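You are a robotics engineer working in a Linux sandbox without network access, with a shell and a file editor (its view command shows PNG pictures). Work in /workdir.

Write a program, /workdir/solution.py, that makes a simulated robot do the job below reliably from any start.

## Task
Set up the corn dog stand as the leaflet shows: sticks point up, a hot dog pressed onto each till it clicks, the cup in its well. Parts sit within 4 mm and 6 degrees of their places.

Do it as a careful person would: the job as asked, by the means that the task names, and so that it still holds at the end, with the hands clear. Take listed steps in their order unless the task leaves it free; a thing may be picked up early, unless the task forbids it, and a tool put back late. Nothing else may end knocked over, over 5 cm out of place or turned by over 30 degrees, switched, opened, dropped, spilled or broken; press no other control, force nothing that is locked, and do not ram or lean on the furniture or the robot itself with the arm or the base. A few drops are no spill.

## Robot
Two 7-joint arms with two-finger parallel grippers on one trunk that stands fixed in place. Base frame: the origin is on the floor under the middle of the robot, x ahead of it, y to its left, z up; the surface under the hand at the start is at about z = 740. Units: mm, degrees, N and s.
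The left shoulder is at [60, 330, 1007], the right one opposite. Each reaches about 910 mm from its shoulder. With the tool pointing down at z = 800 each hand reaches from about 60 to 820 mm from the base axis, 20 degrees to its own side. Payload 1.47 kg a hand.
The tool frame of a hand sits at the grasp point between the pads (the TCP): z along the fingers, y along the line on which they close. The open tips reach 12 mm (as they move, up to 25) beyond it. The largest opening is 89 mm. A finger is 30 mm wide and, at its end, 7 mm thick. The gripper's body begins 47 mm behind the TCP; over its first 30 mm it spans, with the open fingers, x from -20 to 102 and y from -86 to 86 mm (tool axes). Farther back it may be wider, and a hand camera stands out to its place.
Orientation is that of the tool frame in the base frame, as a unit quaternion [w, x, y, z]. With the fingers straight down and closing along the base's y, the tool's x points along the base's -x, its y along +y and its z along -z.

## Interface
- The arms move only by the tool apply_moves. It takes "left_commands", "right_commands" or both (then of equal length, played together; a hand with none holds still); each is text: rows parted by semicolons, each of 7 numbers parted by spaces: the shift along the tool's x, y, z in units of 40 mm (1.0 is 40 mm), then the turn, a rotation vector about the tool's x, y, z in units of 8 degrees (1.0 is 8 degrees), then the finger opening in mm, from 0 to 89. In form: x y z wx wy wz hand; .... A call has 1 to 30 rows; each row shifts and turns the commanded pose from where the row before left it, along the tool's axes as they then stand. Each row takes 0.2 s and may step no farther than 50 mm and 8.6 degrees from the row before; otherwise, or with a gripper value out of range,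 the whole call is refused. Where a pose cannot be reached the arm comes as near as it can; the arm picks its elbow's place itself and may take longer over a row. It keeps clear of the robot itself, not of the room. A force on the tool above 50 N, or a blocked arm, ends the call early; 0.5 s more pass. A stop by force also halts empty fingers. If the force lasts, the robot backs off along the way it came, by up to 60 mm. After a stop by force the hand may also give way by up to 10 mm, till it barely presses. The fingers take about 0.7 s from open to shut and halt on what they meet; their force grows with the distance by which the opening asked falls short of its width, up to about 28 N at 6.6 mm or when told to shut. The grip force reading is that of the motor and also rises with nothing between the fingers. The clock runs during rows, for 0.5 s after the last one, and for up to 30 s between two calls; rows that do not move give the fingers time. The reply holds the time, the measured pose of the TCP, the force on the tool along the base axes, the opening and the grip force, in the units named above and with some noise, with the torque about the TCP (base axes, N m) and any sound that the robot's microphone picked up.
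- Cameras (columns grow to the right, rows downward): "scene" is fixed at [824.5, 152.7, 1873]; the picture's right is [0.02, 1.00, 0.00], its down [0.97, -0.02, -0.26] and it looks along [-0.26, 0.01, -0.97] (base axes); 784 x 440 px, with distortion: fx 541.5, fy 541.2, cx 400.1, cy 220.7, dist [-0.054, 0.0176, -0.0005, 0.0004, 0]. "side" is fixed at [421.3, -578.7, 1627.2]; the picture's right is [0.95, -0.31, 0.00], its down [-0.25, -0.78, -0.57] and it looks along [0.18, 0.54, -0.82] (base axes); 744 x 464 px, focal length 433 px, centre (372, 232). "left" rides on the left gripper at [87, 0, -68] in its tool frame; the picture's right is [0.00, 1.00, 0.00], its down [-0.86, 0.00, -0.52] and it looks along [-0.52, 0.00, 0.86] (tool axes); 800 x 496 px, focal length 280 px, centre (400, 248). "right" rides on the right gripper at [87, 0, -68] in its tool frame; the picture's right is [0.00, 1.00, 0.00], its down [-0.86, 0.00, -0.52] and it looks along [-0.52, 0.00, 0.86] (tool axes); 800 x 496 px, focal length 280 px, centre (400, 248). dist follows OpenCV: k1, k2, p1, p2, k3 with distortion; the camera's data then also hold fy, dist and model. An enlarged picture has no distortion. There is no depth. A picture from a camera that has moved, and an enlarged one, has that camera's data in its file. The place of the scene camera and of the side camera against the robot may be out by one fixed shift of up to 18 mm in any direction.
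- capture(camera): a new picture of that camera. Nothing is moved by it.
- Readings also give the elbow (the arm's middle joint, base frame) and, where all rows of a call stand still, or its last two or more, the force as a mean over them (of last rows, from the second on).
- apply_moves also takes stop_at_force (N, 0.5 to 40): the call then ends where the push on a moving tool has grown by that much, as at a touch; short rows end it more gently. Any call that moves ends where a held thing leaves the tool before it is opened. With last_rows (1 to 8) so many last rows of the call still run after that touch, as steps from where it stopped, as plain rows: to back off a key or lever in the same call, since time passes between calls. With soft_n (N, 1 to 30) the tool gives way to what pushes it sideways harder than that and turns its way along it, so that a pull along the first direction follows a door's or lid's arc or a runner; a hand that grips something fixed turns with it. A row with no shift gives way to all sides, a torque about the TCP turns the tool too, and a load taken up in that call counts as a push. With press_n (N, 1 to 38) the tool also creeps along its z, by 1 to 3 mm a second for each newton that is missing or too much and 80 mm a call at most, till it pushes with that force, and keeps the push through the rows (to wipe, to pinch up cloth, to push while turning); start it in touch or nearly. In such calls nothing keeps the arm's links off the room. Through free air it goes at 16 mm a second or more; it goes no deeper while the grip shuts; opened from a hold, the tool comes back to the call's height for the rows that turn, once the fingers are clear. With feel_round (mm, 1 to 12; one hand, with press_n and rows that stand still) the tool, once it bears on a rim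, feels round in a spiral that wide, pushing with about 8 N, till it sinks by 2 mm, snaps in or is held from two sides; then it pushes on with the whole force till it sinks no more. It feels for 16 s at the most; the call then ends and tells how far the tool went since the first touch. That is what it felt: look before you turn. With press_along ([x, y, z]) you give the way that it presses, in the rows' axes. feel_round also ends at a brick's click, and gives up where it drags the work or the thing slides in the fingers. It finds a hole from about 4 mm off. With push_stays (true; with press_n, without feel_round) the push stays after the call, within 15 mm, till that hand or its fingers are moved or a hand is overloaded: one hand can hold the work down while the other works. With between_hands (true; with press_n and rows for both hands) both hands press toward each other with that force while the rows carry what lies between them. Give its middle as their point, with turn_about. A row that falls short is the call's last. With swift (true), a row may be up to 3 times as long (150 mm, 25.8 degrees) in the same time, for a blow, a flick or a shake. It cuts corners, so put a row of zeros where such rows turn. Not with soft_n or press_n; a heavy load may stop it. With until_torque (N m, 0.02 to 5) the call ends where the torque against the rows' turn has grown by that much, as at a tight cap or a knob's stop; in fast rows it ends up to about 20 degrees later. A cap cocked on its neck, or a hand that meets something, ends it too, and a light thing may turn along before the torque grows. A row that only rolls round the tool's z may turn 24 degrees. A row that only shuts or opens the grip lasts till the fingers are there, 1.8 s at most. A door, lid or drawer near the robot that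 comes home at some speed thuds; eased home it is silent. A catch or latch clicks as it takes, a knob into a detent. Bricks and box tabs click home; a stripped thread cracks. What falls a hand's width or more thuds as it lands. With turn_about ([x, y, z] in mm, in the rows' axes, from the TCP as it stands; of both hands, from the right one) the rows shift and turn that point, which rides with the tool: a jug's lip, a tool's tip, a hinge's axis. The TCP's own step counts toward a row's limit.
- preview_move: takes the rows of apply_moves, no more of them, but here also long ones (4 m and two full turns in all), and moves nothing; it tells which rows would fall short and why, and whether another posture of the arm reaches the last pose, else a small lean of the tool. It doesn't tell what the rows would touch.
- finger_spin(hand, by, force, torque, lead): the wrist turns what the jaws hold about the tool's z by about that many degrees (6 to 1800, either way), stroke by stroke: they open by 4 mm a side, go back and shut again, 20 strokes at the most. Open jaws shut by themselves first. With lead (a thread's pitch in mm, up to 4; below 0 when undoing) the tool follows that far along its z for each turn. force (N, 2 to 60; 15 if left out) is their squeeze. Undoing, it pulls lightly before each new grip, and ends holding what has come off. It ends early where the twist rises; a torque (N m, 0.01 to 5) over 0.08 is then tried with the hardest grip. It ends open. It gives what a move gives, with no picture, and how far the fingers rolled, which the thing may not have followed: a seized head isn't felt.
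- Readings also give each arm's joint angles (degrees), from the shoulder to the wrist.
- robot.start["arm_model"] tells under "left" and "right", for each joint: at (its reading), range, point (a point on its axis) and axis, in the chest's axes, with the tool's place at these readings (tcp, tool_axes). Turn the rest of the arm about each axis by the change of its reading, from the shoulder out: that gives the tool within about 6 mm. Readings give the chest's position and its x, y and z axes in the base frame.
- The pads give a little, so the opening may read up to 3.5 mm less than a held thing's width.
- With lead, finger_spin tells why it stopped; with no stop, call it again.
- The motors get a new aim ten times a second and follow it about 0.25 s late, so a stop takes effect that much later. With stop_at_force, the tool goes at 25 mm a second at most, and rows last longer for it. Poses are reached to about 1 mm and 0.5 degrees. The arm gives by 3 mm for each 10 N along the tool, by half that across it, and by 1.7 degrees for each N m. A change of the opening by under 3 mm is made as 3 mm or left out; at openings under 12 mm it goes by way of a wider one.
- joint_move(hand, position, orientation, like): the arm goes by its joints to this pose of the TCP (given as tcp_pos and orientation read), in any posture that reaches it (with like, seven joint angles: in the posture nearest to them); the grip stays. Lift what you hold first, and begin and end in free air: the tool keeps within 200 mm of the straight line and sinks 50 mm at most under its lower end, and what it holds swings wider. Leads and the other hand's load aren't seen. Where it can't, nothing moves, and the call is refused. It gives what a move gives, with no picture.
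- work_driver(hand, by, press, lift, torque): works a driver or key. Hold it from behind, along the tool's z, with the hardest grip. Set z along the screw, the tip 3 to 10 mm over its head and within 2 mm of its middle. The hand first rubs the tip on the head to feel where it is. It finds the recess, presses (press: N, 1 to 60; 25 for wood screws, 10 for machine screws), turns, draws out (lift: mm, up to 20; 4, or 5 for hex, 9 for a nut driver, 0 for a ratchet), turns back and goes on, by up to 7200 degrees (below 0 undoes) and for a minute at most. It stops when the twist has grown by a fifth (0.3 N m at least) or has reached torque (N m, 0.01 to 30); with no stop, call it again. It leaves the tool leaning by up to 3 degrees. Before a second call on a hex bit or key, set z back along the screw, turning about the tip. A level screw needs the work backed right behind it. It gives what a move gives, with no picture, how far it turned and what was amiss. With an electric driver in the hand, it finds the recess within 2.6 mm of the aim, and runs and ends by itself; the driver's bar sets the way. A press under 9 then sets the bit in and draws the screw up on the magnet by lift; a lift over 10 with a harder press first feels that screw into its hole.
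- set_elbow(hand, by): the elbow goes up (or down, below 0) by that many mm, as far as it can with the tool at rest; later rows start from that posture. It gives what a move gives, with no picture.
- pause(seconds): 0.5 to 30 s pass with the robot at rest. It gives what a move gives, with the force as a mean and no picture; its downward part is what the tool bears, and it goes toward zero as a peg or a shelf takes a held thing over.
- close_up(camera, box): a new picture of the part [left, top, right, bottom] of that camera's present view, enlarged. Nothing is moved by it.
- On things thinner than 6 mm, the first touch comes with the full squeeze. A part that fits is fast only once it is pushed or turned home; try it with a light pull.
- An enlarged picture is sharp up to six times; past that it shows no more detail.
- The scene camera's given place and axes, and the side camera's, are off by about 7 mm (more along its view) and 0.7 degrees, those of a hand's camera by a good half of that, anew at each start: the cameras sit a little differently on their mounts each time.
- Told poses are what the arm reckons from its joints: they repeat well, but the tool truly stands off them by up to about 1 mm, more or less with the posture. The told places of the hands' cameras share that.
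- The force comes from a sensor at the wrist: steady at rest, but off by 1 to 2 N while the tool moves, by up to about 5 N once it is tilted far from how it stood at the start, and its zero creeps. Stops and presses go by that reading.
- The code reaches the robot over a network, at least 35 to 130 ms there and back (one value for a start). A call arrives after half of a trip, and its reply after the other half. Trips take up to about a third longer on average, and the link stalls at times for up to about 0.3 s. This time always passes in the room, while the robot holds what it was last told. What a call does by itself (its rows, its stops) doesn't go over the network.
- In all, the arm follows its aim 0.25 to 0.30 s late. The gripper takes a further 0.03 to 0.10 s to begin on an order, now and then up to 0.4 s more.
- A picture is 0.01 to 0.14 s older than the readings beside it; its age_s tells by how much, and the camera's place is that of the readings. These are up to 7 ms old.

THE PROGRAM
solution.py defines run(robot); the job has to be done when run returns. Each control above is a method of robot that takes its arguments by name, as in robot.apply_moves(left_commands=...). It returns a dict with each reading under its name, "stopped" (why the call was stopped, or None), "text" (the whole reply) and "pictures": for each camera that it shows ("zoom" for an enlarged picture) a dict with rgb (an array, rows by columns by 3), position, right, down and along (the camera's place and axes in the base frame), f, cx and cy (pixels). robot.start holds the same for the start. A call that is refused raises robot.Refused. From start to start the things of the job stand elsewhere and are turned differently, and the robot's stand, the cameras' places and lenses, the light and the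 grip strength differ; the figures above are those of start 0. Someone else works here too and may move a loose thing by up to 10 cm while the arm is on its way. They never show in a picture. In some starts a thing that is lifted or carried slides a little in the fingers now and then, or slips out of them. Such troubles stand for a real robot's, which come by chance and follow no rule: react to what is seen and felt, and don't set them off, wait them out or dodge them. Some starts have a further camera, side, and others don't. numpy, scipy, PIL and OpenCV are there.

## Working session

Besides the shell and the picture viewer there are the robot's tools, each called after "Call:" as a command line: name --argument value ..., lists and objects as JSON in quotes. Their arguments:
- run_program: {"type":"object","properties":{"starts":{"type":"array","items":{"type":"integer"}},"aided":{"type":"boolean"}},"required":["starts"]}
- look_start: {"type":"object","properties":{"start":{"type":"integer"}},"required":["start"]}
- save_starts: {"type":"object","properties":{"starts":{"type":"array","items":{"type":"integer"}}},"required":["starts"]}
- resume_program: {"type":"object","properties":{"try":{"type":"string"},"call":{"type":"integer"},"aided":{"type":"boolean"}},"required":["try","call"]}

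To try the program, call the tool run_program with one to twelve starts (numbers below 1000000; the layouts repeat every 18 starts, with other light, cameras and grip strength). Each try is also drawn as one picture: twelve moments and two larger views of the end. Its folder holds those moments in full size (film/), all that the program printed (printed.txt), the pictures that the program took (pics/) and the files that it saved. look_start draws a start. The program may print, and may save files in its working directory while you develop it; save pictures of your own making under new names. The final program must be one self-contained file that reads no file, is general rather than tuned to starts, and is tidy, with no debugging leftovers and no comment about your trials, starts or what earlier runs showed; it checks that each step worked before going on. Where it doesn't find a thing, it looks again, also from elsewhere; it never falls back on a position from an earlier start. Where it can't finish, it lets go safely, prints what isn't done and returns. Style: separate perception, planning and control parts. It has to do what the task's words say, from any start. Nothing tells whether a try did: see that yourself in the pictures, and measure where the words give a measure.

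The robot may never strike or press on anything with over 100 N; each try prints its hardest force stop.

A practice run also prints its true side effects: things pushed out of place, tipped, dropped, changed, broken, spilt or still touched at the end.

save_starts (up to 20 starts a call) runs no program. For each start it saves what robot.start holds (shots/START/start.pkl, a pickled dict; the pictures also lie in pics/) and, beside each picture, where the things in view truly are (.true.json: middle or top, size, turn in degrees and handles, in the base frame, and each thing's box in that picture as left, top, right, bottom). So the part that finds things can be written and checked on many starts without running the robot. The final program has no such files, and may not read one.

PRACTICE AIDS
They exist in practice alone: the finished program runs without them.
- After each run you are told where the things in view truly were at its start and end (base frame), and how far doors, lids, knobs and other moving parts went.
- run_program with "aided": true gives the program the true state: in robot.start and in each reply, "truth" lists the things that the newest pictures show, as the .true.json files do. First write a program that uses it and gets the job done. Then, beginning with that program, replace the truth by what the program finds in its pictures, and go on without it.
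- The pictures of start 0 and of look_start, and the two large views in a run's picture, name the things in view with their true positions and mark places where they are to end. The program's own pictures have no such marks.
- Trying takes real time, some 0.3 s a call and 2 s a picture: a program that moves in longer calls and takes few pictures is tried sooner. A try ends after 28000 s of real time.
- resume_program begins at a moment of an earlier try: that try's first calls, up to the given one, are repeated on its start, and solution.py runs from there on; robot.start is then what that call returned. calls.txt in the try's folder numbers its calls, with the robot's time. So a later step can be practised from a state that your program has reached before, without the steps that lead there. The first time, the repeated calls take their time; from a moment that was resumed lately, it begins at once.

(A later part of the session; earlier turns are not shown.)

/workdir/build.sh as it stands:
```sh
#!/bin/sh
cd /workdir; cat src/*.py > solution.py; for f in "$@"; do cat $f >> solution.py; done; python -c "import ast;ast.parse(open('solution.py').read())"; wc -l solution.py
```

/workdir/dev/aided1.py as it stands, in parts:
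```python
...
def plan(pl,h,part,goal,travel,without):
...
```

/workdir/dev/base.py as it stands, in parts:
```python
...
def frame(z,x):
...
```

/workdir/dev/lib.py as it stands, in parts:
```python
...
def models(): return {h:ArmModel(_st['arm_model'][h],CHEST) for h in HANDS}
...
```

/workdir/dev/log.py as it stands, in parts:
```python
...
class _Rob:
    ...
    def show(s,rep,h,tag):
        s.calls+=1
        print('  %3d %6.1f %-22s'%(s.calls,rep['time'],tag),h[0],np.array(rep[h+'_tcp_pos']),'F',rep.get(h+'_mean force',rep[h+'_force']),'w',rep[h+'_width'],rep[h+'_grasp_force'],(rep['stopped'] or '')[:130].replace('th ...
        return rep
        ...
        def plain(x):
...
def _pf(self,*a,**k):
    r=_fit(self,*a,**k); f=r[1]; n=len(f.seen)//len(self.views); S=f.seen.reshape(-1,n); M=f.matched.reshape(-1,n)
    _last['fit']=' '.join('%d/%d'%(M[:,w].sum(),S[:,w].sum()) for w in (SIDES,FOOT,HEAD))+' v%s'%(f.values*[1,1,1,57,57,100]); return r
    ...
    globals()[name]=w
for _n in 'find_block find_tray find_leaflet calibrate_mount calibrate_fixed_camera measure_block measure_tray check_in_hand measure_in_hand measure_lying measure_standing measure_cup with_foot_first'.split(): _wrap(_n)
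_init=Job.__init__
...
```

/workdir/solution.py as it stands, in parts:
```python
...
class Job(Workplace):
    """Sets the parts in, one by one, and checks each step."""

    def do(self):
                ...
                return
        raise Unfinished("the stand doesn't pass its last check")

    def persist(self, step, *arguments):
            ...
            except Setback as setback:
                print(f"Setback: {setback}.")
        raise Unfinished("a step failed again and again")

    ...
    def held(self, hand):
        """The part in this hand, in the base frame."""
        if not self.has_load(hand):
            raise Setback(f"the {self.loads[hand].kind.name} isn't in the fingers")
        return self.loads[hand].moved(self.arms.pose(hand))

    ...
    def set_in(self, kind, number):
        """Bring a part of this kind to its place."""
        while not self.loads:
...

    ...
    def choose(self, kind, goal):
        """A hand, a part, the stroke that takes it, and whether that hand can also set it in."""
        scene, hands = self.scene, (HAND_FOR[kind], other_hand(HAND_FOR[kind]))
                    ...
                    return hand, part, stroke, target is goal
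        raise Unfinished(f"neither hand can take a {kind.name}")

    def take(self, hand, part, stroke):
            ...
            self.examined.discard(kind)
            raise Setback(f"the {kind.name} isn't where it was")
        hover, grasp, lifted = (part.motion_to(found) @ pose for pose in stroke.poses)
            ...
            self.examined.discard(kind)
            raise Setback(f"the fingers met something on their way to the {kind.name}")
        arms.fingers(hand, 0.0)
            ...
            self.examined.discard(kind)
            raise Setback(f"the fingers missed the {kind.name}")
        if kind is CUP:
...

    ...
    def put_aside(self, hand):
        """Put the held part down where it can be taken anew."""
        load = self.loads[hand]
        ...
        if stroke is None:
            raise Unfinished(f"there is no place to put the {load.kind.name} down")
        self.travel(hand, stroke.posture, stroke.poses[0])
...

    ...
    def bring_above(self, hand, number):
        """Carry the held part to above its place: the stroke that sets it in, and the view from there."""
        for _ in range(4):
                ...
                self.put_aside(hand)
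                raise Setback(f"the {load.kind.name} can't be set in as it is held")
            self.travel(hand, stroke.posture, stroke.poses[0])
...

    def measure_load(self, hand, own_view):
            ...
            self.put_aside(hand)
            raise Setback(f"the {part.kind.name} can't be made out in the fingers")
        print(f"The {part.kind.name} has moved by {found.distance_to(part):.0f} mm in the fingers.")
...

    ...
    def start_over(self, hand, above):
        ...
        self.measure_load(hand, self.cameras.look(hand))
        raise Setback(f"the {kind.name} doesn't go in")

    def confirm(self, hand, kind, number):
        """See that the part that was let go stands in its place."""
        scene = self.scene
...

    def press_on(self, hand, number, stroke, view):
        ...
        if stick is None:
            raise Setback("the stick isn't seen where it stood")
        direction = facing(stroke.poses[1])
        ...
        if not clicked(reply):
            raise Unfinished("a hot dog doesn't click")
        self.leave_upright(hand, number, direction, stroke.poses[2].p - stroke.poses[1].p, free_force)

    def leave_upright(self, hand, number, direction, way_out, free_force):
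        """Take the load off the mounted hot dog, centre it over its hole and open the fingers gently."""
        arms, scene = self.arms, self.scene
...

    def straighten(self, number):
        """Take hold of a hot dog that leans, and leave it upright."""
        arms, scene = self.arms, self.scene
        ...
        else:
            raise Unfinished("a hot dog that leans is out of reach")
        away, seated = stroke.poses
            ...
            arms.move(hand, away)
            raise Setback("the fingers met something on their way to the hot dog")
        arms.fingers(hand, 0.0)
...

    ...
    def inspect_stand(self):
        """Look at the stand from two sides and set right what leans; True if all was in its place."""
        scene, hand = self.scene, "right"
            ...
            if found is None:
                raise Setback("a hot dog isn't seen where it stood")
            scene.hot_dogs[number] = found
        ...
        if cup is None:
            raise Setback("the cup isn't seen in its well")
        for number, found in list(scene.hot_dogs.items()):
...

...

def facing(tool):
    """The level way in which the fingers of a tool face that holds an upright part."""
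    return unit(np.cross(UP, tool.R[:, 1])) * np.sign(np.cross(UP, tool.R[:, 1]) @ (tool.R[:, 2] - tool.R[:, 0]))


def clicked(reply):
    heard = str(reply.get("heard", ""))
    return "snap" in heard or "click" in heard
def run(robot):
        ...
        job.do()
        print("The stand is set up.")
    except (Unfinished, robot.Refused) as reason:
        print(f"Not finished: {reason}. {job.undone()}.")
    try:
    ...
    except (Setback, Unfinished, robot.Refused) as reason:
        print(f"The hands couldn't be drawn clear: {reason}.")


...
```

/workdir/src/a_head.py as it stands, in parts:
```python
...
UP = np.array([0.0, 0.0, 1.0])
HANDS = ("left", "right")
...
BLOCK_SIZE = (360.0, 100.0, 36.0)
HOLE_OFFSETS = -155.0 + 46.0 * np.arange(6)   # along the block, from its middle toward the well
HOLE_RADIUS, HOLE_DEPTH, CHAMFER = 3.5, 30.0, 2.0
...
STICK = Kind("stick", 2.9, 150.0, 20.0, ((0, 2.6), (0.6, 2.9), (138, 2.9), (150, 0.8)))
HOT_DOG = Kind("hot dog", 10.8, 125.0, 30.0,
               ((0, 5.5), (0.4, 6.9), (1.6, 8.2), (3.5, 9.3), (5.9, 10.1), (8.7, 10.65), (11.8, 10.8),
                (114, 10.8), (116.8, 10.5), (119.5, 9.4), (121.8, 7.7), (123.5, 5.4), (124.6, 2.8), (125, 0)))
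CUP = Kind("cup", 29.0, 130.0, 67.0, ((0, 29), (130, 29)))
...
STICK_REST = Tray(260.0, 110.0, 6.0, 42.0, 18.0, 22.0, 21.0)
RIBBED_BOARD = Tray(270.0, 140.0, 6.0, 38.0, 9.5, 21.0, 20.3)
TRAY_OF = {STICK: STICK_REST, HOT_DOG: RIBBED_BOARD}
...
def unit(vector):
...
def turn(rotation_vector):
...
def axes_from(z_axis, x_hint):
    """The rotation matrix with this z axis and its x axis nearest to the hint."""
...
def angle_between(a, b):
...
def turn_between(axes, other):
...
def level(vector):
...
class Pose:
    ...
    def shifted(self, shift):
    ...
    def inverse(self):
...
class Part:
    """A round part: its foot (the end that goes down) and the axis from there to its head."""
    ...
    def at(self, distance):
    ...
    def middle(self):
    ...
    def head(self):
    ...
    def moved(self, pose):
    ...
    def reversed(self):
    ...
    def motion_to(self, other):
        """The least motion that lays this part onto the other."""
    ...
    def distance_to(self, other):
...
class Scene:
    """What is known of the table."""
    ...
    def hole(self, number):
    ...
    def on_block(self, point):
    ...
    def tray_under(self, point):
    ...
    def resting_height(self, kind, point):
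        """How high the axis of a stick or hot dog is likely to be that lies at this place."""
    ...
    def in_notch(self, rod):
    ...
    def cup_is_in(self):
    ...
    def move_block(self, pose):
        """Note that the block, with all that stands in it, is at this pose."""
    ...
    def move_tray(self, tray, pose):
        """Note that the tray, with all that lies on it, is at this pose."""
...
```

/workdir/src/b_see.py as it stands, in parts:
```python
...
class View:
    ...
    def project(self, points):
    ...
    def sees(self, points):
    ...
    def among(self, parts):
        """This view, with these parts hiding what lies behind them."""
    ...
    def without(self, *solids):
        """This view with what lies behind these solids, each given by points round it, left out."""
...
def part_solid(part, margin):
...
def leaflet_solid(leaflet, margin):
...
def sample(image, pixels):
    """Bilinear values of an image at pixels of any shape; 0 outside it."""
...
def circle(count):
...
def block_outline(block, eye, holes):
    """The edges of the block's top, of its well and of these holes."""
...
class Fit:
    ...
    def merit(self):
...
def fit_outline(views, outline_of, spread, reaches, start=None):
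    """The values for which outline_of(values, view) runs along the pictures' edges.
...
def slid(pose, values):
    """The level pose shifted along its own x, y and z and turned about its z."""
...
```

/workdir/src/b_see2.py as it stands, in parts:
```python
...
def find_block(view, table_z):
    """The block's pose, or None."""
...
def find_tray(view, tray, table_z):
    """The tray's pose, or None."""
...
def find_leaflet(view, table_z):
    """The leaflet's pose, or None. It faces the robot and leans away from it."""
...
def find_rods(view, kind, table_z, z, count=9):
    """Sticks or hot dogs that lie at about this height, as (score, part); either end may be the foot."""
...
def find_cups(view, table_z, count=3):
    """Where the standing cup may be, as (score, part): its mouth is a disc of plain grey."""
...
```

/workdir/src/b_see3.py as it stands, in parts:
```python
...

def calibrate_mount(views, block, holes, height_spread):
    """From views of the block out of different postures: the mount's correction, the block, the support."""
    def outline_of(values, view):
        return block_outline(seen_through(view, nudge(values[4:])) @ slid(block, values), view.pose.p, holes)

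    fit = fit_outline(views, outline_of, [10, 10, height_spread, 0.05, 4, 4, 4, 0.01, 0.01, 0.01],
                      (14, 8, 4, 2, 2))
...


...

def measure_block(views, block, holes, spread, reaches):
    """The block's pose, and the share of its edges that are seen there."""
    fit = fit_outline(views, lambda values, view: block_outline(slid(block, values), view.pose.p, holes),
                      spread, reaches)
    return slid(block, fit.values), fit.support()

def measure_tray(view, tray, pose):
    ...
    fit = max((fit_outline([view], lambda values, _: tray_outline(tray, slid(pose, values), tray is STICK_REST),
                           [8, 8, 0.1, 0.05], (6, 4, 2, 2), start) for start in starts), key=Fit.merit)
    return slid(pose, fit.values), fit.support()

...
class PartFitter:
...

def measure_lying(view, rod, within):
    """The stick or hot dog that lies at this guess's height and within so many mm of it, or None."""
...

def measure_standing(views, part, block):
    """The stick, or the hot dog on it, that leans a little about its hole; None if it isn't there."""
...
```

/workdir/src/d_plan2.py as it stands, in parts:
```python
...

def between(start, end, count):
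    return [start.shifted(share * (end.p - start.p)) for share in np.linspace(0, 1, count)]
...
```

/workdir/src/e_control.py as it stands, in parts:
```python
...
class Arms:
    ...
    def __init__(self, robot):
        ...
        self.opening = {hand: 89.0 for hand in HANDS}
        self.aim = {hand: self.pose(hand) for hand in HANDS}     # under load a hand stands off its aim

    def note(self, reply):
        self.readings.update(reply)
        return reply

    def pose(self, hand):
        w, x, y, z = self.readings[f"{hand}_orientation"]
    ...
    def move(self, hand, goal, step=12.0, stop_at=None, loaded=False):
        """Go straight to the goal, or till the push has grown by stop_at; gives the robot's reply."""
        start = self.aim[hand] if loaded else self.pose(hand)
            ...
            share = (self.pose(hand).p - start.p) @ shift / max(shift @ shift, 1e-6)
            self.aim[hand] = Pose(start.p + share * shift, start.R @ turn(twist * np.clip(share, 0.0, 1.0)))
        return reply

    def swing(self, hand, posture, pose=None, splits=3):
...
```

View /tmp/m.png

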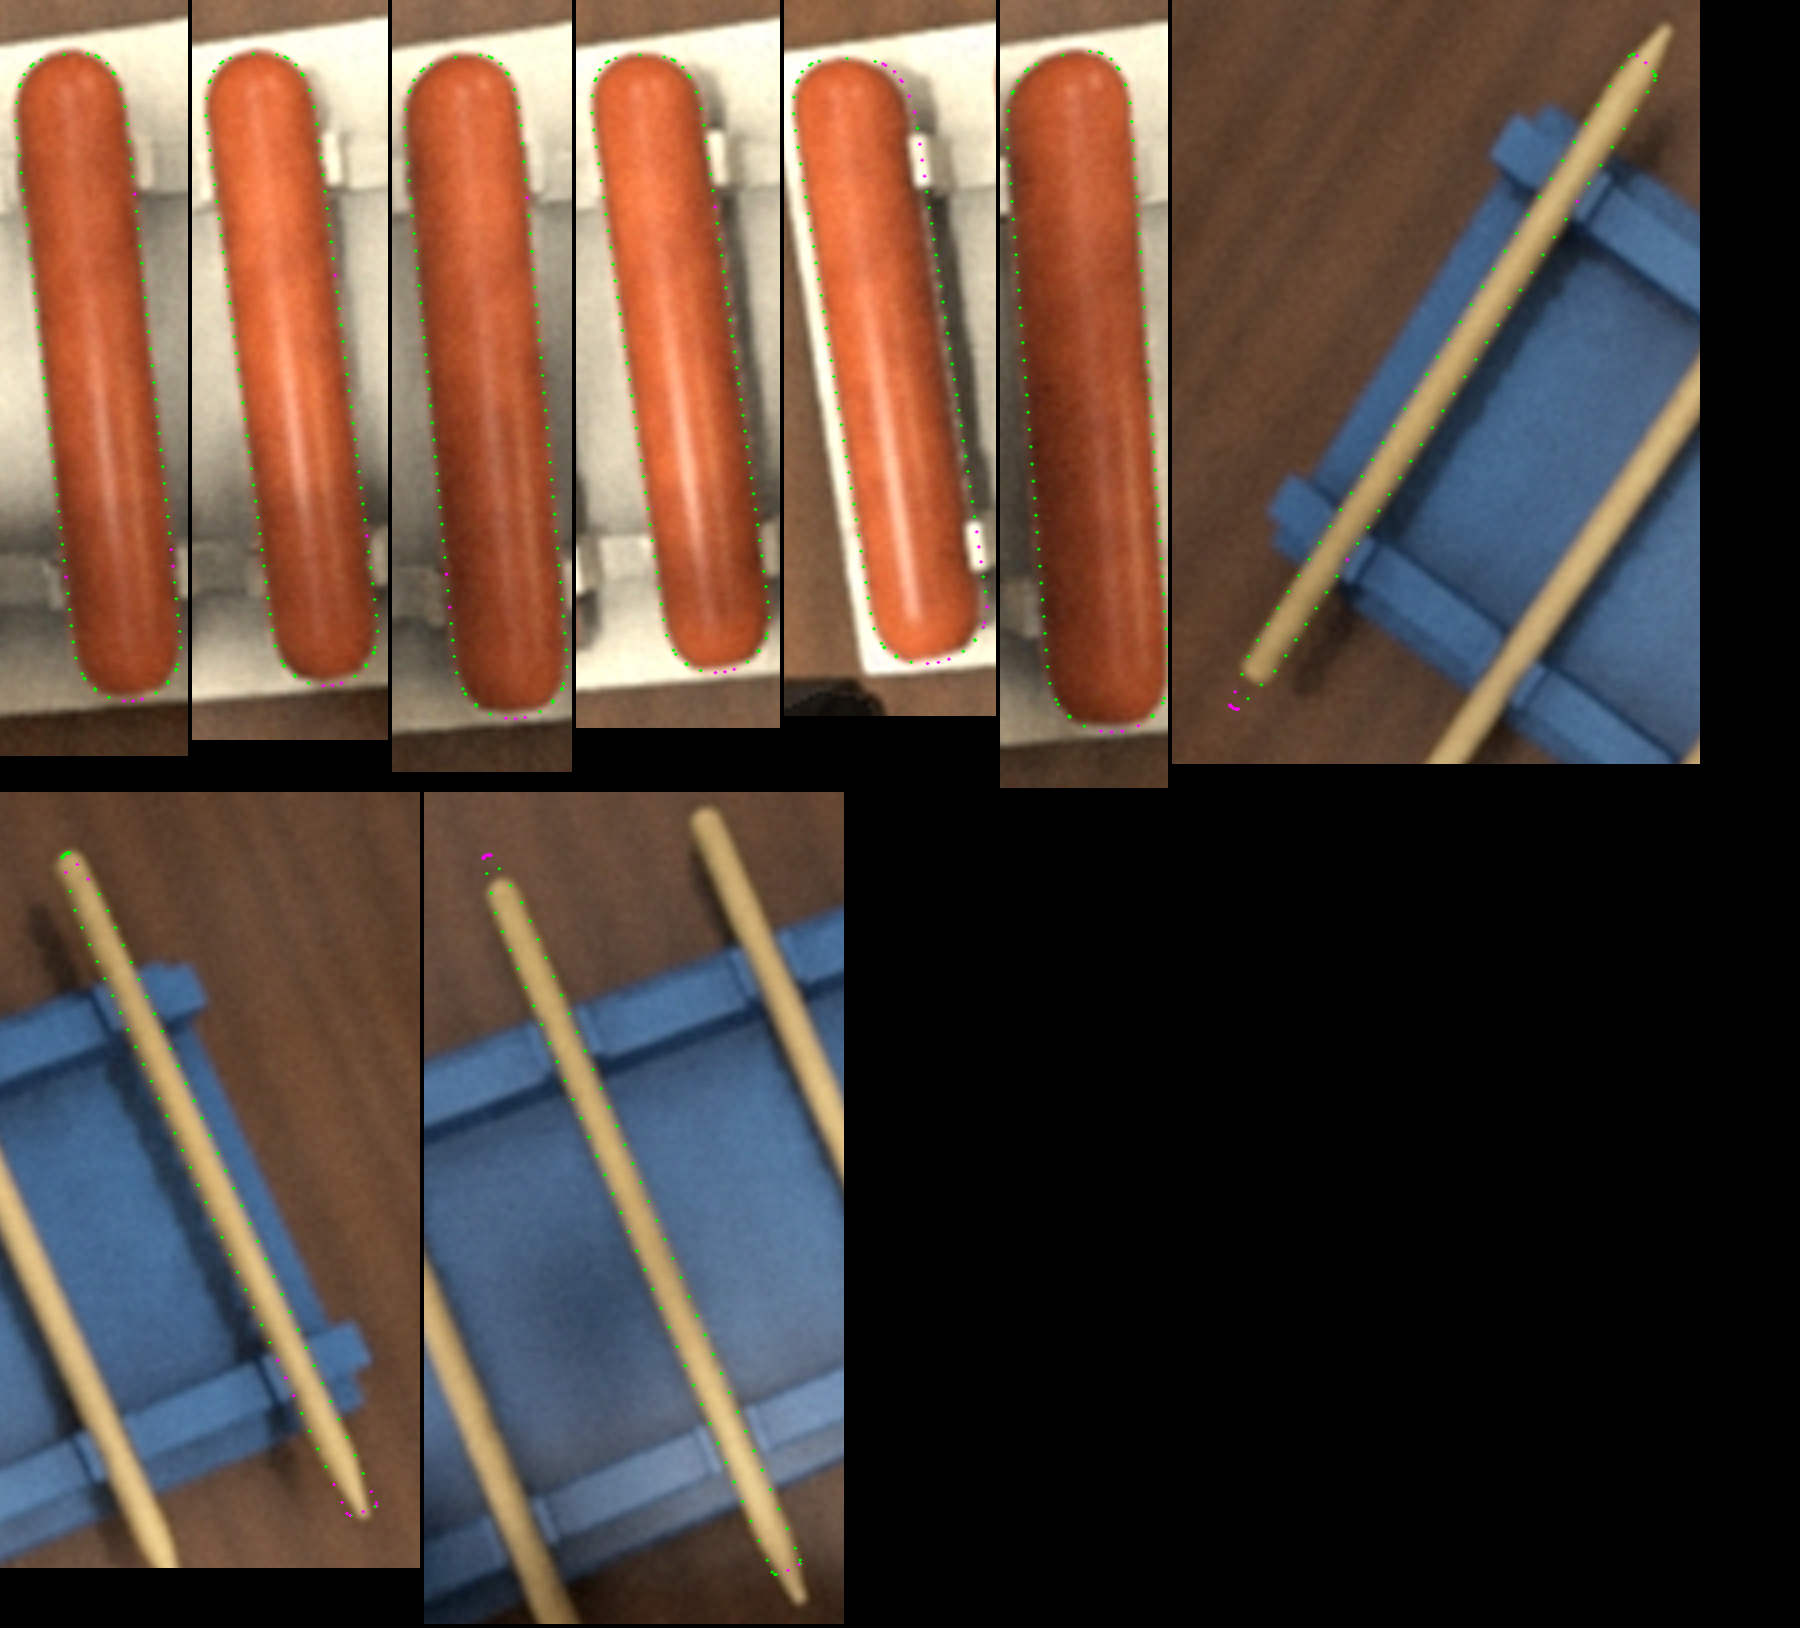

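```bash
cd /workdir && python - <<'EOF'
D='src/b_see3.py'
s=open(D).read()
i=s.index('def measure_lying'); j=s.index('def measure_standing')
s=s[:i]+'''def fit_lying(view, rod, within):
    fitter = PartFitter([view], rod, across=UP)
    starts = fitter.likeliest(guesses_round([np.zeros(6)], sideways=np.arange(-3.0, 3.1, 1.5),
                                            swing=np.radians([-2, 0, 2])), 2)
    starts = [fitter.fit([0.3, 3.0, 0.01, 0.03, 0.003, 0.03], (4, 2), starts)[1].values]
    starts = fitter.likeliest(guesses_round(starts, along=np.arange(-within, within + 0.1, 1.0)), 3, 2.0)
    return fitter.fit([0.3, 3.0, within, 0.03, 0.003, 0.03], (3, 2, 2), starts)


def measure_lying(view, rod, within):
    """The stick or hot dog that lies at this guess's height and within so many mm of it, or None."""
    found, fit = fit_lying(view, rod, within)
    return found if fit.support(SIDES) > 0.7 and fit.support(ENDS) > 0.45 else None


def measure_stray(views, rod):
    """The stick or hot dog that lies at any height and slant where the first view shows this guess, or None."""
    fits = []
    for guess in (rod, rod.reversed()):
        fitter = PartFitter(views, guess, across=views[0].pose.p - guess.middle)
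        starts = fitter.likeliest(guesses_round([np.zeros(6)], across=np.arange(-30.0, 45.0, 3.0),
                                                tilt=np.radians(np.arange(-24, 25, 3))), 4)
        starts = fitter.likeliest(guesses_round(starts, along=np.arange(-20.0, 20.1, 2.0)), 4)
        fits.append(fitter.fit([20.0, 4.0, 10.0, 0.05, 0.2, 0.03], (4, 3, 2, 2), starts))
    found, fit = max(fits, key=lambda pair: pair[1].merit())
    return found if fit.support(SIDES) > 0.65 and fit.support(ENDS) > 0.45 else None


def foot_evidence(view, rod):
    """Above 1 if the rod's foot is plainly its blunt or bored end, below -1 if its head is."""
    if rod.kind is STICK:
        return (fit_lying(view, rod, 12.0)[1].merit() - fit_lying(view, rod.reversed(), 12.0)[1].merit()) / 12
    return (bore_evidence(view, rod) - bore_evidence(view, rod.reversed())) / 0.15


def bore_evidence(view, hot_dog):
    """Above 0 if the foot shows a dark bore, below 0 if it faces the camera and shows none."""
    spokes = circle(12) @ axes_from(hot_dog.axis, [0.3, 0.1, 1.0])[:, :2].T
    bore, skin = (hot_dog.at(depth) + radius * spokes for depth, radius in ((0.0, 2.0), (1.5, 7.5)))
    if unit(view.pose.p - hot_dog.foot) @ hot_dog.axis > -0.5 or not view.sees(skin).all():
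        return 0.0
    bore, skin = (np.median(sample(view.rgb[..., 0], view.project(ring))) for ring in (bore, skin))
    return float(0.65 - bore / max(skin, 1.0))


'''+s[j:]
open(D,'w').write(s)
E='src/e_control.py'
s=open(E).read()
s=s.replace('''     # under load a hand stands off its aim

    def note(self, reply):
        self.readings.update(reply)
''','''     # under load a hand stands off its aim
        self.clicks = 0

    def note(self, reply):
        self.readings.update(reply)
        self.clicks += any(sound in str(reply.get("heard")) for sound in ("snap", "click"))
''')
s=s.replace('''        """Go straight to the goal, or till the push has grown by stop_at; gives the robot's reply."""''','''        """Go straight to the goal, or till the push has grown by stop_at; True if the hand got there."""''')
s=s.replace('''np.clip(share, 0.0, 1.0)))
        return reply
''','''np.clip(share, 0.0, 1.0)))
        return not reply["stopped"]
''')
open(E,'w').write(s)
P='src/d_plan2.py'
s=open(P).read()
s=s.replace('''def between(start''','''def facing(tool):
    """The level way in which the fingers of a tool face that holds an upright part."""
    way = unit(np.cross(UP, tool.R[:, 1]))
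    return way * np.sign(way @ (tool.R[:, 2] - tool.R[:, 0]))


def between(start''')
open(P,'w').write(s)
EOF
cat > src/f_job.py <<'EOF'


# ======================================================================================
# The job
# ======================================================================================

PARKED = np.radians([-42.4, -14.7, -3.1, 115.0, -0.8, 79.5, 134.9])    # either arm, out at its own side
HAND_FOR = {STICK: "left", HOT_DOG: "right", CUP: "right"}
HOLES = range(len(HOLE_OFFSETS))
TRIES = 6
TAPS = [(0.0, 0.0), (1.6, 0.0), (-1.6, 0.0), (0.0, 1.4), (0.0, -1.4), (3.4, 0.0), (-3.4, 0.0)]   # ahead, aside


class Unfinished(Exception):
    """The job can't be brought to its end."""


def other_hand(hand):
    return HANDS[hand == "left"]


def oblique(direction, tilt):
    """The way down, tilted by so many degrees toward this level direction."""
    return np.sin(np.radians(tilt)) * unit(level(direction)) - np.cos(np.radians(tilt)) * UP


def looking(ways, weight=6.0, upright=None):
    """A cost for a camera that looks none of these ways, or shows the upright direction across its picture."""
    def cost_of(camera):
        askew = 0.0 if upright is None else 1.5 * (camera.R[:, 0] @ upright) ** 2
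        return weight * min(angle_between(camera.R[:, 2], way) for way in ways) ** 2 + askew

    return cost_of


def same_rod(rod, other):
    offset = rod.middle - other.middle
    return (np.linalg.norm(np.cross(offset, other.axis)) < 14.0 and np.linalg.norm(offset) < 60.0
            and abs(rod.axis @ other.axis) > 0.97)


def aligned(seen, known):
    """The seen pose of an oblong thing, turned end for end if that is nearer to its known pose."""
    return slid(seen, [0.0, 0.0, 0.0, np.pi]) if known and seen.R[:, 0] @ known.R[:, 0] < 0 else seen


def is_elsewhere(seen, known):
    """Does a rough look show a thing away from where it was known to be?"""
    return not known or np.linalg.norm(seen.p - known.p) > 16.0 or turn_between(aligned(seen, known).R, known.R) > 0.1


class Workplace:
    """The robot at its table: gets about, and finds out where things are."""

    def __init__(self, robot):
        self.arms = Arms(robot)
        self.cameras = Cameras(robot, self.arms)
        self.scene = Scene(doubt=150.0)
        self.planner = Planner(self.scene, self.arms.models, self.arms.posture)
        self.loads = {}            # hand -> the part in it, in its tool frame
        self.examined = set()      # the kinds of loose parts, and the "block", once measured from close by

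    # ---- getting about ------------------------------------------------------------

    def travel(self, hand, posture, pose=None):
        def path_to(goal):
            return self.planner.path(hand, goal, self.arms.width(hand), self.loads.get(hand))

        path = path_to(posture)
        if path is None:
            for step in path_to(PARKED) or []:
                self.arms.swing(hand, step)
            path = path_to(posture)
        if path is None:
            raise Setback(f"the {hand} arm finds no clear way")
        for step in path[:-1]:
            self.arms.swing(hand, step)
        self.arms.swing(hand, path[-1], pose)

    def park(self, *hands):
        for hand in hands:
            parked = self.arms.models[hand].pose(PARKED)
            if hand not in self.loads and np.linalg.norm(self.arms.pose(hand).p - parked.p) > 15.0:
                self.travel(hand, PARKED)

    def look_at(self, hand, target, distance, cost_of):
        """A view of the target by the camera of this empty hand."""
        self.park(other_hand(hand))
        stroke = self.planner.viewpoint(hand, self.cameras.mounts[hand], target, distance, cost_of)
        if stroke is None:
            raise Setback(f"the {hand} hand has nowhere to look from")
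        self.travel(hand, stroke.posture, stroke.poses[0])
        self.arms.fingers(hand, 89.0)
        return self.cameras.look(hand)

    def nearest_hand(self, place, usual):
        far_over = place[1] * (1.0 if usual == "left" else -1.0) < -120.0
        return other_hand(usual) if far_over and other_hand(usual) in self.cameras.calibrated else usual

    def among_parts(self, view, but=()):
        """The view, with the known parts hiding what lies behind them."""
        return view.among([part for part in self.scene.parts() if part not in but]
                          + [load.moved(self.arms.pose(hand)) for hand, load in self.loads.items()])

    # ---- the whole table ----------------------------------------------------------

    def overviews(self):
        """Views of the table: by the fixed cameras, then by each hand from several places."""
        for camera in self.cameras.fixed:
            self.park(*HANDS)
            yield self.cameras.look(camera)
        for hand, side in zip(HANDS, (1.0, -1.0)):
            for x, y in ((600.0, 100.0), (520.0, 380.0), (780.0, 300.0)):
                yield self.look_at(hand, np.array([x, side * y, self.scene.table_z]), 420.0, looking([-UP], 3.0))

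    def survey(self):
        """Find the leaflet, the block, the trays and the cup, and note what has been moved."""
        scene, missing = self.scene, {"leaflet", "block", STICK_REST, RIBBED_BOARD}
        for view in self.overviews():
            if "leaflet" in missing and (leaflet := find_leaflet(view, scene.table_z)):
                scene.leaflet = leaflet
                missing.remove("leaflet")
            if scene.leaflet:
                view = view.without(leaflet_solid(scene.leaflet, 5.0))
            if "block" in missing and (block := find_block(view, scene.table_z)):
                missing.remove("block")
                if is_elsewhere(block, scene.block):
                    scene.move_block(aligned(block, scene.block))
                    self.examined.discard("block")
            for kind, tray in TRAY_OF.items():
                if tray in missing and (pose := find_tray(view, tray, scene.table_z)):
                    missing.remove(tray)
                    if is_elsewhere(pose, scene.trays.get(tray)):
                        scene.move_tray(tray, aligned(pose, scene.trays.get(tray)))
                        self.examined.discard(kind)
            if not missing:
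                return self.spot_cup(view)
        raise Unfinished("not all of the leaflet, the block and the two trays can be found")

    def likely_cups(self, view):
        scene = self.scene
        return [cup for score, cup in find_cups(view, scene.table_z, 5)
                if score > 0.4 and not scene.on_block(cup.foot) and not scene.tray_under(cup.foot)]

    def spot_cup(self, view):
        cups, known = self.likely_cups(view), self.scene.cup
        if cups and not self.scene.cup_is_in() and not (known and any(known.distance_to(cup) < 16.0 for cup in cups)):
            self.scene.cup = cups[0]
            self.examined.discard(CUP)

    def get_bearings(self):
        """Survey the table, calibrate the cameras on the block, and measure the parts from close by."""
        self.survey()
        self.scene.doubt = min(self.scene.doubt, 35.0)
        for hand, kinds in (("right", (HOT_DOG, CUP)), ("left", (STICK,))):
            if hand not in self.cameras.calibrated:
                self.calibrate(hand)
            self.examine(*kinds)
        self.park(*HANDS)
        for name in self.cameras.fixed:
            view = self.cameras.look(name)
            if block := find_block(view, self.scene.table_z):
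                self.cameras.fixed[name] = calibrate_fixed_camera(view, block, self.scene)
        self.survey()
        self.scene.doubt = 0.0

    def calibrate(self, hand):
        """Find how the camera truly sits on the hand, and the block with it."""
        scene, views = self.scene, []

        def sameness(camera):
            alike = sum(np.exp(-(turn_between(camera.R, view.pose.R) / 1.1) ** 2) for view in views)
            return 4.0 * alike + 4.0 * (1.0 + camera.R[2, 2])

        for _ in range(4):
            views.append(self.look_at(hand, scene.block.p, 260.0, sameness))
        rough = find_block(views[0], scene.table_z) or scene.block
        correction, block, support = max((calibrate_mount(views, slid(rough, [0.0, 0.0, 0.0, yaw]), 10.0)
                                          for yaw in (0.0, np.pi)), key=lambda result: result[2])
        if abs(block.p[2] - rough.p[2]) < 4.0:      # the table's height as known is better than as measured
            correction, block, support = calibrate_mount(views, aligned(rough, block), 0.02)
        if support < 0.75:
            raise Setback("the block isn't seen alike from all sides")
        scene.table_z = block.p[2] - BLOCK_SIZE[2]
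        scene.move_block(block)
        self.examined.add("block")
        self.cameras.mounts[hand] = self.cameras.mounts[hand] @ correction
        self.cameras.calibrated.add(hand)

    # ---- things from close by -----------------------------------------------------

    def examine(self, *things):
        """Measure the block, or the loose parts of a kind, from close by, unless that is done already."""
        for thing in things:
            if thing not in self.examined:
                if thing == "block":
                    self.examine_block()
                elif thing is CUP:
                    self.examine_cup()
                else:
                    self.examine_rods(thing)
                self.examined.add(thing)

    def examine_block(self):
        scene = self.scene
        view = self.look_at(self.nearest_hand(scene.block.p, "right"), scene.block.p, 330.0,
                            looking([-UP], 3.0, scene.block.R[:, 1]))
        scene.move_block(aligned(find_block(view, scene.table_z) or scene.block, scene.block))
        self.locate_block(view)

    def locate_block(self, view):
        """Put the block where this view shows it, close to where it is thought to be."""
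        scene = self.scene
        block, support = measure_block(self.among_parts(view), scene.block, set(HOLES) - set(scene.sticks))
        if support < 0.55:
            self.examined.discard("block")
            raise Setback("the block isn't where it was")
        scene.move_block(block)

    def examine_cup(self):
        def guesses():
            if self.scene.cup:
                yield self.scene.cup
            for view in self.overviews():
                yield from self.likely_cups(view.without(leaflet_solid(self.scene.leaflet, -15.0)))

        for guess in guesses():
            view = self.look_at(self.nearest_hand(guess.foot, "right"), guess.head, 200.0, looking([-UP], 3.0))
            for near in [cup for cup in self.likely_cups(view) if cup.distance_to(guess) < 130.0] + [guess]:
                if cup := measure_cup([view], near, 10.0):
                    self.scene.cup = cup
                    return
        raise Unfinished("the cup can't be found standing on the table")

    def examine_rods(self, kind):
        scene = self.scene
        wanted = len(HOLES) - len(scene.sticks if kind is STICK else scene.hot_dogs)
        found, strays = self.rods_on_tray(kind)
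        further = (guess for view in self.overviews() for guess in self.likely_rods(view, kind, 0.25))
        guesses = itertools.chain(strays, further)
        while len(found) < wanted and (guess := next(guesses, None)):
            if not any(same_rod(guess, known) for known in found):
                rod = self.stray_rod(guess)
                if rod and not any(same_rod(rod, known) for known in found):
                    found.append(rod)
        scene.loose = [part for part in scene.loose if part.kind is not kind] + found

    def likely_rods(self, view, kind, least):
        """What looks like a lying rod in this view, each put at the height at which it would rest."""
        scene, rods = self.scene, []
        standing = [*scene.sticks.values(), *scene.hot_dogs.values()]
        view = view.without(leaflet_solid(scene.leaflet, 10.0), *(part_solid(part, 4.0) for part in standing))
        for score, rod in find_rods(view, kind, scene.table_z, scene.table_z + 18.0):
            on_white = kind is STICK and scene.tray_under(rod.middle) is RIBBED_BOARD
            if score > least and not on_white:
                ray = rod.middle - view.pose.p
                rise = scene.resting_height(kind, rod.middle) - rod.middle[2]
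                rods.append(Part(kind, rod.foot + ray * rise / ray[2], rod.axis))
        return rods

    def rods_on_tray(self, kind):
        """Measure the tray: the rods that lie in its notches, and what looks like others near by."""
        scene, tray = self.scene, TRAY_OF[kind]
        known = scene.trays[tray]
        hand = self.nearest_hand(known.p, HAND_FOR[kind])
        top = self.look_at(hand, known.p, 240.0, looking([-UP], upright=known.R[:, 1]))
        rough = find_tray(top.without(leaflet_solid(scene.leaflet, 10.0)), tray, scene.table_z)
        if rough is None:
            raise Setback(f"the tray with the {kind.name}s isn't where it was")
        scene.move_tray(tray, measure_tray(top, tray, aligned(rough, known)))
        views, rods, strays = [top], [], []
        for guess in sorted(self.likely_rods(top, kind, 0.3), key=lambda rod: np.linalg.norm(rod.middle - rough.p)):
            rod = scene.in_notch(guess) and (measure_lying(top, guess, 20.0)
                                             or measure_lying(top, guess.reversed(), 20.0))
            if not rod:
                strays.append(guess)
            elif not any(same_rod(rod, other) for other in rods):
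                rods.append(self.with_foot_first(hand, rod, views))
        return rods, strays

    def stray_rod(self, guess):
        """The rod that lies near this guess, out of the notches; None if there is none."""
        scene, kind = self.scene, guess.kind
        hand = self.nearest_hand(guess.middle, HAND_FOR[kind])
        top = self.look_at(hand, guess.middle, 240.0, looking([-UP], upright=np.cross(UP, guess.axis)))
        near = [rod for rod in self.likely_rods(top, kind, 0.2) if np.linalg.norm(rod.middle - guess.middle) < 45.0]
        if not near:
            return None
        guess = min(near, key=lambda rod: np.linalg.norm(rod.middle - guess.middle) - 50 * abs(rod.axis @ guess.axis))
        sides = [oblique(turn(UP * yaw) @ guess.axis, 45) for yaw in np.radians([45, 135, 225, 315])]
        views = [top, self.look_at(hand, guess.middle, 220.0, looking(sides, 12.0))]
        rod = measure_stray(views, guess)
        if rod and np.abs([rod.foot[2], rod.head[2]] - np.array(scene.table_z + kind.radius)).max() < 5.0:
            rod = Part(kind, level(rod.foot) + (scene.table_z + kind.radius) * UP, unit(level(rod.axis)))
        return rod and self.with_foot_first(hand, rod, views)

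    def with_foot_first(self, hand, rod, views):
        """The rod with its blunt or bored end as the foot; adds views to the list till that end is plain."""
        evidence = sum(foot_evidence(view, rod) for view in views)
        for way in (1, -1):
            if abs(evidence) < 1.0:
                ways = [oblique(way * rod.axis, 58)] if rod.kind is HOT_DOG else [oblique(way * rod.axis, 15)]
                views.append(self.look_at(hand, rod.middle, 240.0 if rod.kind is HOT_DOG else 170.0, looking(ways, 20.0)))
                evidence += foot_evidence(views[-1], rod)
        rod = rod if evidence > 0 else rod.reversed()
        return measure_lying(views[0], rod, 12.0) or rod
EOF
cat > src/g_job2.py <<'EOF'


class Job(Workplace):
    """Sets the parts in, one by one, and checks each step."""

    def do(self):
        self.persist(self.get_bearings)
        for _ in range(3):
            for kind, placed in ((STICK, self.scene.sticks), (HOT_DOG, self.scene.hot_dogs)):
                shoulder = self.arms.models[HAND_FOR[kind]].points[0]
                for number in sorted(HOLES, key=lambda number: -np.linalg.norm(self.scene.hole(number) - shoulder)):
                    if number not in placed:
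                        self.persist(self.set_in, kind, number)
            if not self.scene.cup_is_in():
                self.persist(self.set_in, CUP, None)
            if self.persist(self.inspect_stand):
                return
        raise Unfinished("the stand doesn't pass its last check")

    def persist(self, step, *arguments):
        """Do the step; after a setback, empty the hands, look at the table again and do it anew."""
        for attempt in range(TRIES):
            try:
                if attempt:
                    self.empty_hands()
                    self.survey()
                return step(*arguments)
            except Setback as setback:
                print(f"Setback: {setback}.")
        raise Unfinished("a step failed again and again")

    def empty_hands(self):
        for hand in list(self.loads):
            if self.has_load(hand):
                self.put_aside(hand)
            else:
                self.examined.discard(self.loads.pop(hand).kind)

    def has_load(self, hand):
        width = 2 * self.loads[hand].kind.radius
        return abs(self.arms.width(hand) - width) < 1.2 + 0.12 * width

    def held(self, hand):
        """The part in this hand, in the base frame."""
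        if not self.has_load(hand):
            raise Setback(f"the {self.loads[hand].kind.name} isn't in the fingers")
        return self.loads[hand].moved(self.arms.pose(hand))

    def hold(self, hand, part):
        self.loads[hand] = part.moved(self.arms.pose(hand).inverse())

    def set_in(self, kind, number):
        """Bring a part of this kind to its place."""
        hand = self.fetch(kind, number)
        for attempt in range(3):
            stroke, view = self.bring_above(hand, number)
            found, steady = check_in_hand(view, self.held(hand), self.arms.pose(hand))
            if steady and not attempt:
                self.hold(hand, found)
            elif self.measure_load(hand, view) > 3.0:
                stroke, view = self.bring_above(hand, number)
            if (self.press_on if kind is HOT_DOG else self.lower_in)(hand, number, stroke, view):
                return
        raise Setback(f"the {kind.name} doesn't go in")

    # ---- taking ---------------------------------------------------------------------

    def fetch(self, kind, number):
        """Take a part of this kind, by way of another place if need be; gives the hand that holds it."""
        for _ in range(3):
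            self.examine("block", kind)
            hand, part, stroke, direct = self.choose(kind, self.scene.goal(kind, number))
            self.take(hand, part, stroke)
            if direct:
                return hand
            self.put_aside(hand)
        raise Setback(f"the {kind.name} can't be taken so that it can be set in")

    def choose(self, kind, goal):
        """A hand, a part, the stroke that takes it, and whether that hand can also set it in."""
        scene, hands = self.scene, (HAND_FOR[kind], other_hand(HAND_FOR[kind]))
        parts = [scene.cup] if kind is CUP else [part for part in scene.loose if part.kind is kind]
        parts.sort(key=lambda part: (kind is not CUP and scene.in_notch(part), part.middle[0]))
        if not parts:
            self.examined.discard(kind)
            raise Setback(f"no loose {kind.name} is to be seen")
        for target in (goal, None):
            for part in parts:
                plans = []
                for hand in hands:
                    if not plans or min(plans)[0] > 3.0:
                        self.park(other_hand(hand))
                        if plan := self.planner.transfer(hand, part, target):
                            plans.append((plan[0] + 1.5 * hands.index(hand), hand, plan[1]))
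                if plans:
                    _, hand, stroke = min(plans)
                    return hand, part, stroke, target is goal
        raise Unfinished(f"neither hand can take a {kind.name}")

    def take(self, hand, part, stroke):
        arms, kind = self.arms, part.kind
        self.park(other_hand(hand))
        arms.fingers(hand, 89.0 if kind is CUP else kind.opening)
        self.travel(hand, stroke.posture, stroke.poses[0])
        view = self.cameras.look(hand)
        self.examined.discard(kind)      # till the part is safely in the fingers
        found = measure_cup([view], part, 5.0) if kind is CUP else measure_lying(view, part, 5.0)
        if not found or found.distance_to(part) > 6.0:
            raise Setback(f"the {kind.name} isn't where it was")
        hover, grasp, lifted = (part.motion_to(found) @ pose for pose in stroke.poses)
        arms.move(hand, hover)
        if not arms.move(hand, grasp, stop_at=4.0) and np.linalg.norm(arms.pose(hand).p - grasp.p) > 3.0:
            arms.move(hand, hover)
            raise Setback(f"the fingers met something on their way to the {kind.name}")
        arms.fingers(hand, 0.0)
        self.hold(hand, found)
        if not self.has_load(hand):
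            self.let_go(hand, hover)
            raise Setback(f"the fingers missed the {kind.name}")
        self.examined.add(kind)
        if kind is CUP:
            self.scene.cup = None
        else:
            self.scene.loose.remove(part)
        self.hold(hand, check_in_hand(self.cameras.look(hand), found, arms.pose(hand))[0])
        arms.move(hand, lifted)
        self.held(hand)

    def let_go(self, hand, away):
        kind = self.loads.pop(hand).kind
        self.arms.fingers(hand, kind.opening)
        self.arms.move(hand, away, loaded=True)

    def put_aside(self, hand):
        """Put the held part down where it can be taken anew."""
        load = self.loads[hand]
        stroke = self.planner.set_down(hand, load, None)
        if stroke is None:
            raise Unfinished(f"there is no place to put the {load.kind.name} down")
        self.travel(hand, stroke.posture, stroke.poses[0])
        if self.arms.move(hand, stroke.poses[1].shifted(8.0 * UP), stop_at=4.0):
            self.arms.move(hand, stroke.poses[1].shifted(-3.0 * (load.kind is CUP) * UP), 2.0, stop_at=3.0)
        part = self.held(hand)
        self.let_go(hand, stroke.poses[2])
        if part.kind is CUP:
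            self.scene.cup = Part(CUP, level(part.foot) + self.scene.table_z * UP, UP)
        else:
            self.scene.loose.append(part)
        self.examined.discard(part.kind)

    # ---- carrying -------------------------------------------------------------------

    def bring_above(self, hand, number):
        """Carry the held part to above its place: the stroke that sets it in, and the view from there."""
        load = self.loads[hand]
        stroke = self.planner.set_down(hand, load, self.scene.goal(load.kind, number))
        if stroke is None:
            raise Setback(f"the {load.kind.name} can't be set in as it is held")
        self.travel(hand, stroke.posture, stroke.poses[0])
        return stroke, self.cameras.look(hand)

    def measure_load(self, hand, own_view):
        """Let the other hand look from the side at how the part sits in this one; gives how far it has moved."""
        tool, part, helper = self.arms.pose(hand), self.held(hand), other_hand(hand)
        side_view = self.look_at(helper, part.at(50.0), 230.0,
                                 looking([oblique(way * tool.R[:, 1], 70) for way in (1, -1)]))
        self.park(helper)
        found = measure_in_hand(own_view, side_view.among(self.scene.parts()), part, tool)
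        if found is None:
            raise Setback(f"the {part.kind.name} can't be made out in the fingers")
        self.hold(hand, found)
        return found.distance_to(part)

    # ---- setting in -----------------------------------------------------------------

    def lower_in(self, hand, number, stroke, view):
        """Lower the stick into its hole, or the cup into its well, feeling for the opening; True if it is in."""
        arms, load = self.arms, self.loads[hand]
        self.locate_block(view)
        kind, goal = load.kind, self.scene.goal(load.kind, number)
        direction, depth = facing(stroke.poses[1]), ENGAGEMENT[kind]
        seated = pose_for(load, goal, direction)
        for ahead, aside in TAPS:
            trial = seated.shifted(ahead * direction + aside * np.cross(UP, direction))
            if not arms.move(hand, trial.shifted((depth + 4.0) * UP), 6.0, stop_at=4.0):
                break
            if (arms.move(hand, trial.shifted((depth - 8.0) * UP), 2.5, stop_at=5.0)
                    and arms.move(hand, trial.shifted(6.0 * UP), 5.0, stop_at=6.0)
                    and arms.move(hand, trial.shifted(-6.0 * UP), 2.5, stop_at=5.0)):
                break
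            if self.held(hand).foot[2] < goal.foot[2] + 5.0:
                self.let_go(hand, arms.aim[hand].shifted(stroke.poses[2].p - stroke.poses[1].p))
                return self.confirm(hand, kind, number)
            arms.move(hand, trial.shifted((depth + 4.0) * UP), loaded=True)
        arms.move(hand, seated.shifted((depth + 20.0) * UP), loaded=True)
        return False

    def confirm(self, hand, kind, number):
        """See that the part that was let go stands in its place."""
        scene = self.scene
        view, goal = self.cameras.look(hand), scene.goal(kind, number)
        clear = self.among_parts(view, but=[scene.sticks.get(number)])
        found = measure_cup([clear], goal, 5.0) if kind is CUP else measure_standing([clear], goal, scene.block)
        if kind is CUP:
            scene.cup = found or goal
        else:
            (scene.sticks if kind is STICK else scene.hot_dogs)[number] = found or goal
        return found or goal

    def press_on(self, hand, number, stroke, view):
        """Slip the hot dog over its stick's point and press it down till it clicks; True if it has."""
        arms, scene, load = self.arms, self.scene, self.loads[hand]
        stick = measure_standing([self.among_parts(view, but=[scene.sticks[number]])],
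                                 scene.goal(STICK, number), scene.block)
        if stick is None:
            self.examined.discard("block")
            raise Setback("the stick isn't seen where it stood")
        direction, clicks = facing(stroke.poses[1]), arms.clicks
        seated = pose_for(load, scene.goal(HOT_DOG, number), direction)
        on_point = pose_for(load, Part(HOT_DOG, stick.head, UP), direction)
        clear = arms.move(hand, on_point.shifted(8.0 * UP), stop_at=3.0)
        free_force = arms.lift_force(hand)
        slipped_over = (clear and arms.move(hand, on_point.shifted(-16.0 * UP), 4.0, stop_at=3.0)
                        and arms.move(hand, seated.shifted(12.0 * UP), 6.0, stop_at=5.0)
                        and not arms.move(hand, seated.shifted(-6.0 * UP), 4.0, stop_at=4.0))
        if not slipped_over and arms.clicks == clicks:
            arms.move(hand, on_point.shifted(20.0 * UP), loaded=True)
            return False
        for force in (20.0, 26.0, 32.0):
            if arms.clicks == clicks:
                self.held(hand)
                arms.move(hand, arms.aim[hand].shifted(-24.0 * UP), 2.0, stop_at=force, loaded=True)
        if arms.clicks == clicks:
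            raise Unfinished("a hot dog doesn't click")
        return self.leave_upright(hand, number, direction, stroke.poses[2].p - stroke.poses[1].p, free_force)

    def leave_upright(self, hand, number, direction, way_out, free_force):
        """Take the load off the mounted hot dog, centre it over its hole and open the fingers gently."""
        arms, scene = self.arms, self.scene
        height = arms.pose(hand).p[2]
        self.locate_block(self.cameras.look(hand))
        upright = pose_for(self.loads[hand], scene.goal(HOT_DOG, number), direction)
        for rise in np.arange(1.0, 8.0):
            arms.move(hand, upright.shifted((height + rise - upright.p[2]) * UP), loaded=True)
            if arms.lift_force(hand) < free_force + 0.6:
                break
        for opening in (18.0, 21.0, 24.0):
            arms.fingers(hand, opening)
        self.let_go(hand, arms.aim[hand].shifted(way_out))
        return self.confirm(hand, HOT_DOG, number)

    def straighten(self, number):
        """Take hold of a hot dog that leans, and leave it upright."""
        arms, scene = self.arms, self.scene
        part, goal = scene.hot_dogs[number], scene.goal(HOT_DOG, number)
        for hand in ("right", "left"):
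            self.park(other_hand(hand))
            if stroke := self.planner.regrip(hand, part, goal):
                break
        else:
            raise Unfinished("a hot dog that leans is out of reach")
        away, seated = stroke.poses
        arms.fingers(hand, HOT_DOG.opening)
        self.travel(hand, stroke.posture, away)
        self.locate_block(self.cameras.look(hand))
        del scene.hot_dogs[number]
        part = self.confirm(hand, HOT_DOG, number)
        free_force = arms.lift_force(hand)
        if not arms.move(hand, goal.motion_to(part) @ seated, 8.0, stop_at=3.0):
            arms.move(hand, away)
            raise Setback("the fingers met something on their way to the hot dog")
        arms.fingers(hand, 0.0)
        self.hold(hand, scene.hot_dogs.pop(number))
        self.leave_upright(hand, number, facing(seated), away.p - seated.p, free_force)

    # ---- the last check -------------------------------------------------------------

    def inspect_stand(self):
        """Look at the stand from two sides and set right what leans; True if all was in its place."""
        self.examine("block")
        scene = self.scene
        along, across = scene.block.R[:, 0], scene.block.R[:, 1]
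        views = [self.look_at("right", scene.block.p + 90.0 * UP, 300.0,
                              looking([oblique(way * (across + skew * along), 55) for way in (1, -1)]))
                 for skew in (0.7, -0.7)]
        for view in views:
            self.locate_block(view)
        for number, known in list(scene.hot_dogs.items()):
            clear = [self.among_parts(view, but=[known, scene.sticks[number]]) for view in views]
            found = measure_standing(clear, scene.goal(HOT_DOG, number), scene.block)
            if found is None:
                raise Setback("a hot dog isn't seen where it stood")
            scene.hot_dogs[number] = found
        if not measure_cup([self.among_parts(view, but=[scene.cup]) for view in views], scene.goal(CUP), 5.0):
            raise Setback("the cup isn't seen in its well")
        leaning = [number for number, found in scene.hot_dogs.items()
                   if np.linalg.norm(level(found.middle - scene.hole(number))) > 2.8]
        for number in leaning:
            self.straighten(number)
        return not leaning

    def withdraw(self):
        self.empty_hands()
        self.park(*HANDS)

    def undone(self):
        scene = self.scene
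        return (f"{len(HOLES) - len(scene.sticks)} sticks and {len(HOLES) - len(scene.hot_dogs)} hot dogs are "
                f"not set in; the cup is {'in' if scene.block and scene.cup_is_in() else 'not in'} its well")


def run(robot):
    job = Job(robot)
    try:
        job.do()
        print("The stand is set up.")
    except (Unfinished, robot.Refused) as reason:
        print(f"Not finished: {reason}. {job.undone()}.")
    try:
        job.withdraw()
    except (Setback, Unfinished, robot.Refused) as reason:
        print(f"The hands couldn't be drawn clear: {reason}.")
EOF
python - <<'EOF'
def sub(f,a,b):
    s=open(f).read(); assert s.count(a)==1,(f,a,s.count(a)); open(f,'w').write(s.replace(a,b))
D='/workdir/src/b_see3.py'
sub(D,"def calibrate_mount(views, block, holes, height_spread):","def calibrate_mount(views, block, height_spread):")
sub(D,"@ slid(block, values), view.pose.p, holes)\n\n    fit = fit_outline(views, outline_of, [10, 10, height_spread, 0.05, 4, 4, 4, 0.01, 0.01, 0.01],","@ slid(block, values), view.pose.p, HOLES)\n\n    fit = fit_outline(views, outline_of, [10, 10, height_spread, 0.05, 4, 4, 8, 0.01, 0.01, 0.01],")
sub(D,'''def measure_block(views, block, holes, spread, reaches):
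    """The block's pose, and the share of its edges that are seen there."""
    fit = fit_outline(views, lambda values, view: block_outline(slid(block, values), view.pose.p, holes),
                      spread, reaches)
''','''def measure_block(view, block, holes):
    """The block's pose, and the share of its edges that are seen there."""
    fit = fit_outline([view], lambda values, _: block_outline(slid(block, values), view.pose.p, holes),
                      [3.0, 3.0, 0.02, 0.015], (8, 4, 2, 2))
''')
sub(D,'''for start in starts), key=Fit.merit)
    return slid(pose, fit.values), fit.support()''','''for start in starts), key=Fit.merit)
    return slid(pose, fit.values)''')
sub('/workdir/src/f_job.py',"HOLES = range(len(HOLE_OFFSETS))\n","")
sub('/workdir/src/a_head.py',"HOLE_OFFSETS = -155.0 + 46.0 * np.arange(6)   #","HOLES = range(6)\nHOLE_OFFSETS = -155.0 + 46.0 * np.array(HOLES)  #")
L='/workdir/dev/log.py'
s=open(L).read()
s=s.replace("n=len(f.seen)//len(self.views); S=f.seen.reshape(-1,n); M=f.matched.reshape(-1,n)","S=f.seen; M=f.matched")
s=s.replace("measure_cup with_foot_first","measure_cup measure_stray foot_evidence")
s=s.replace("(rep['stopped'] or '')[:130].replace('the force on the tool changed by as much as','F')","('STOP '+rep['stopped'][15:17] if 'by as much as was asked' in rep['stopped'] else rep['stopped'][:150]) if rep['stopped'] else ''")
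open(L,'w').write(s)
EOF
./build.sh dev/log.py && python -c "import solution"
```

```text
2190 solution.py
```

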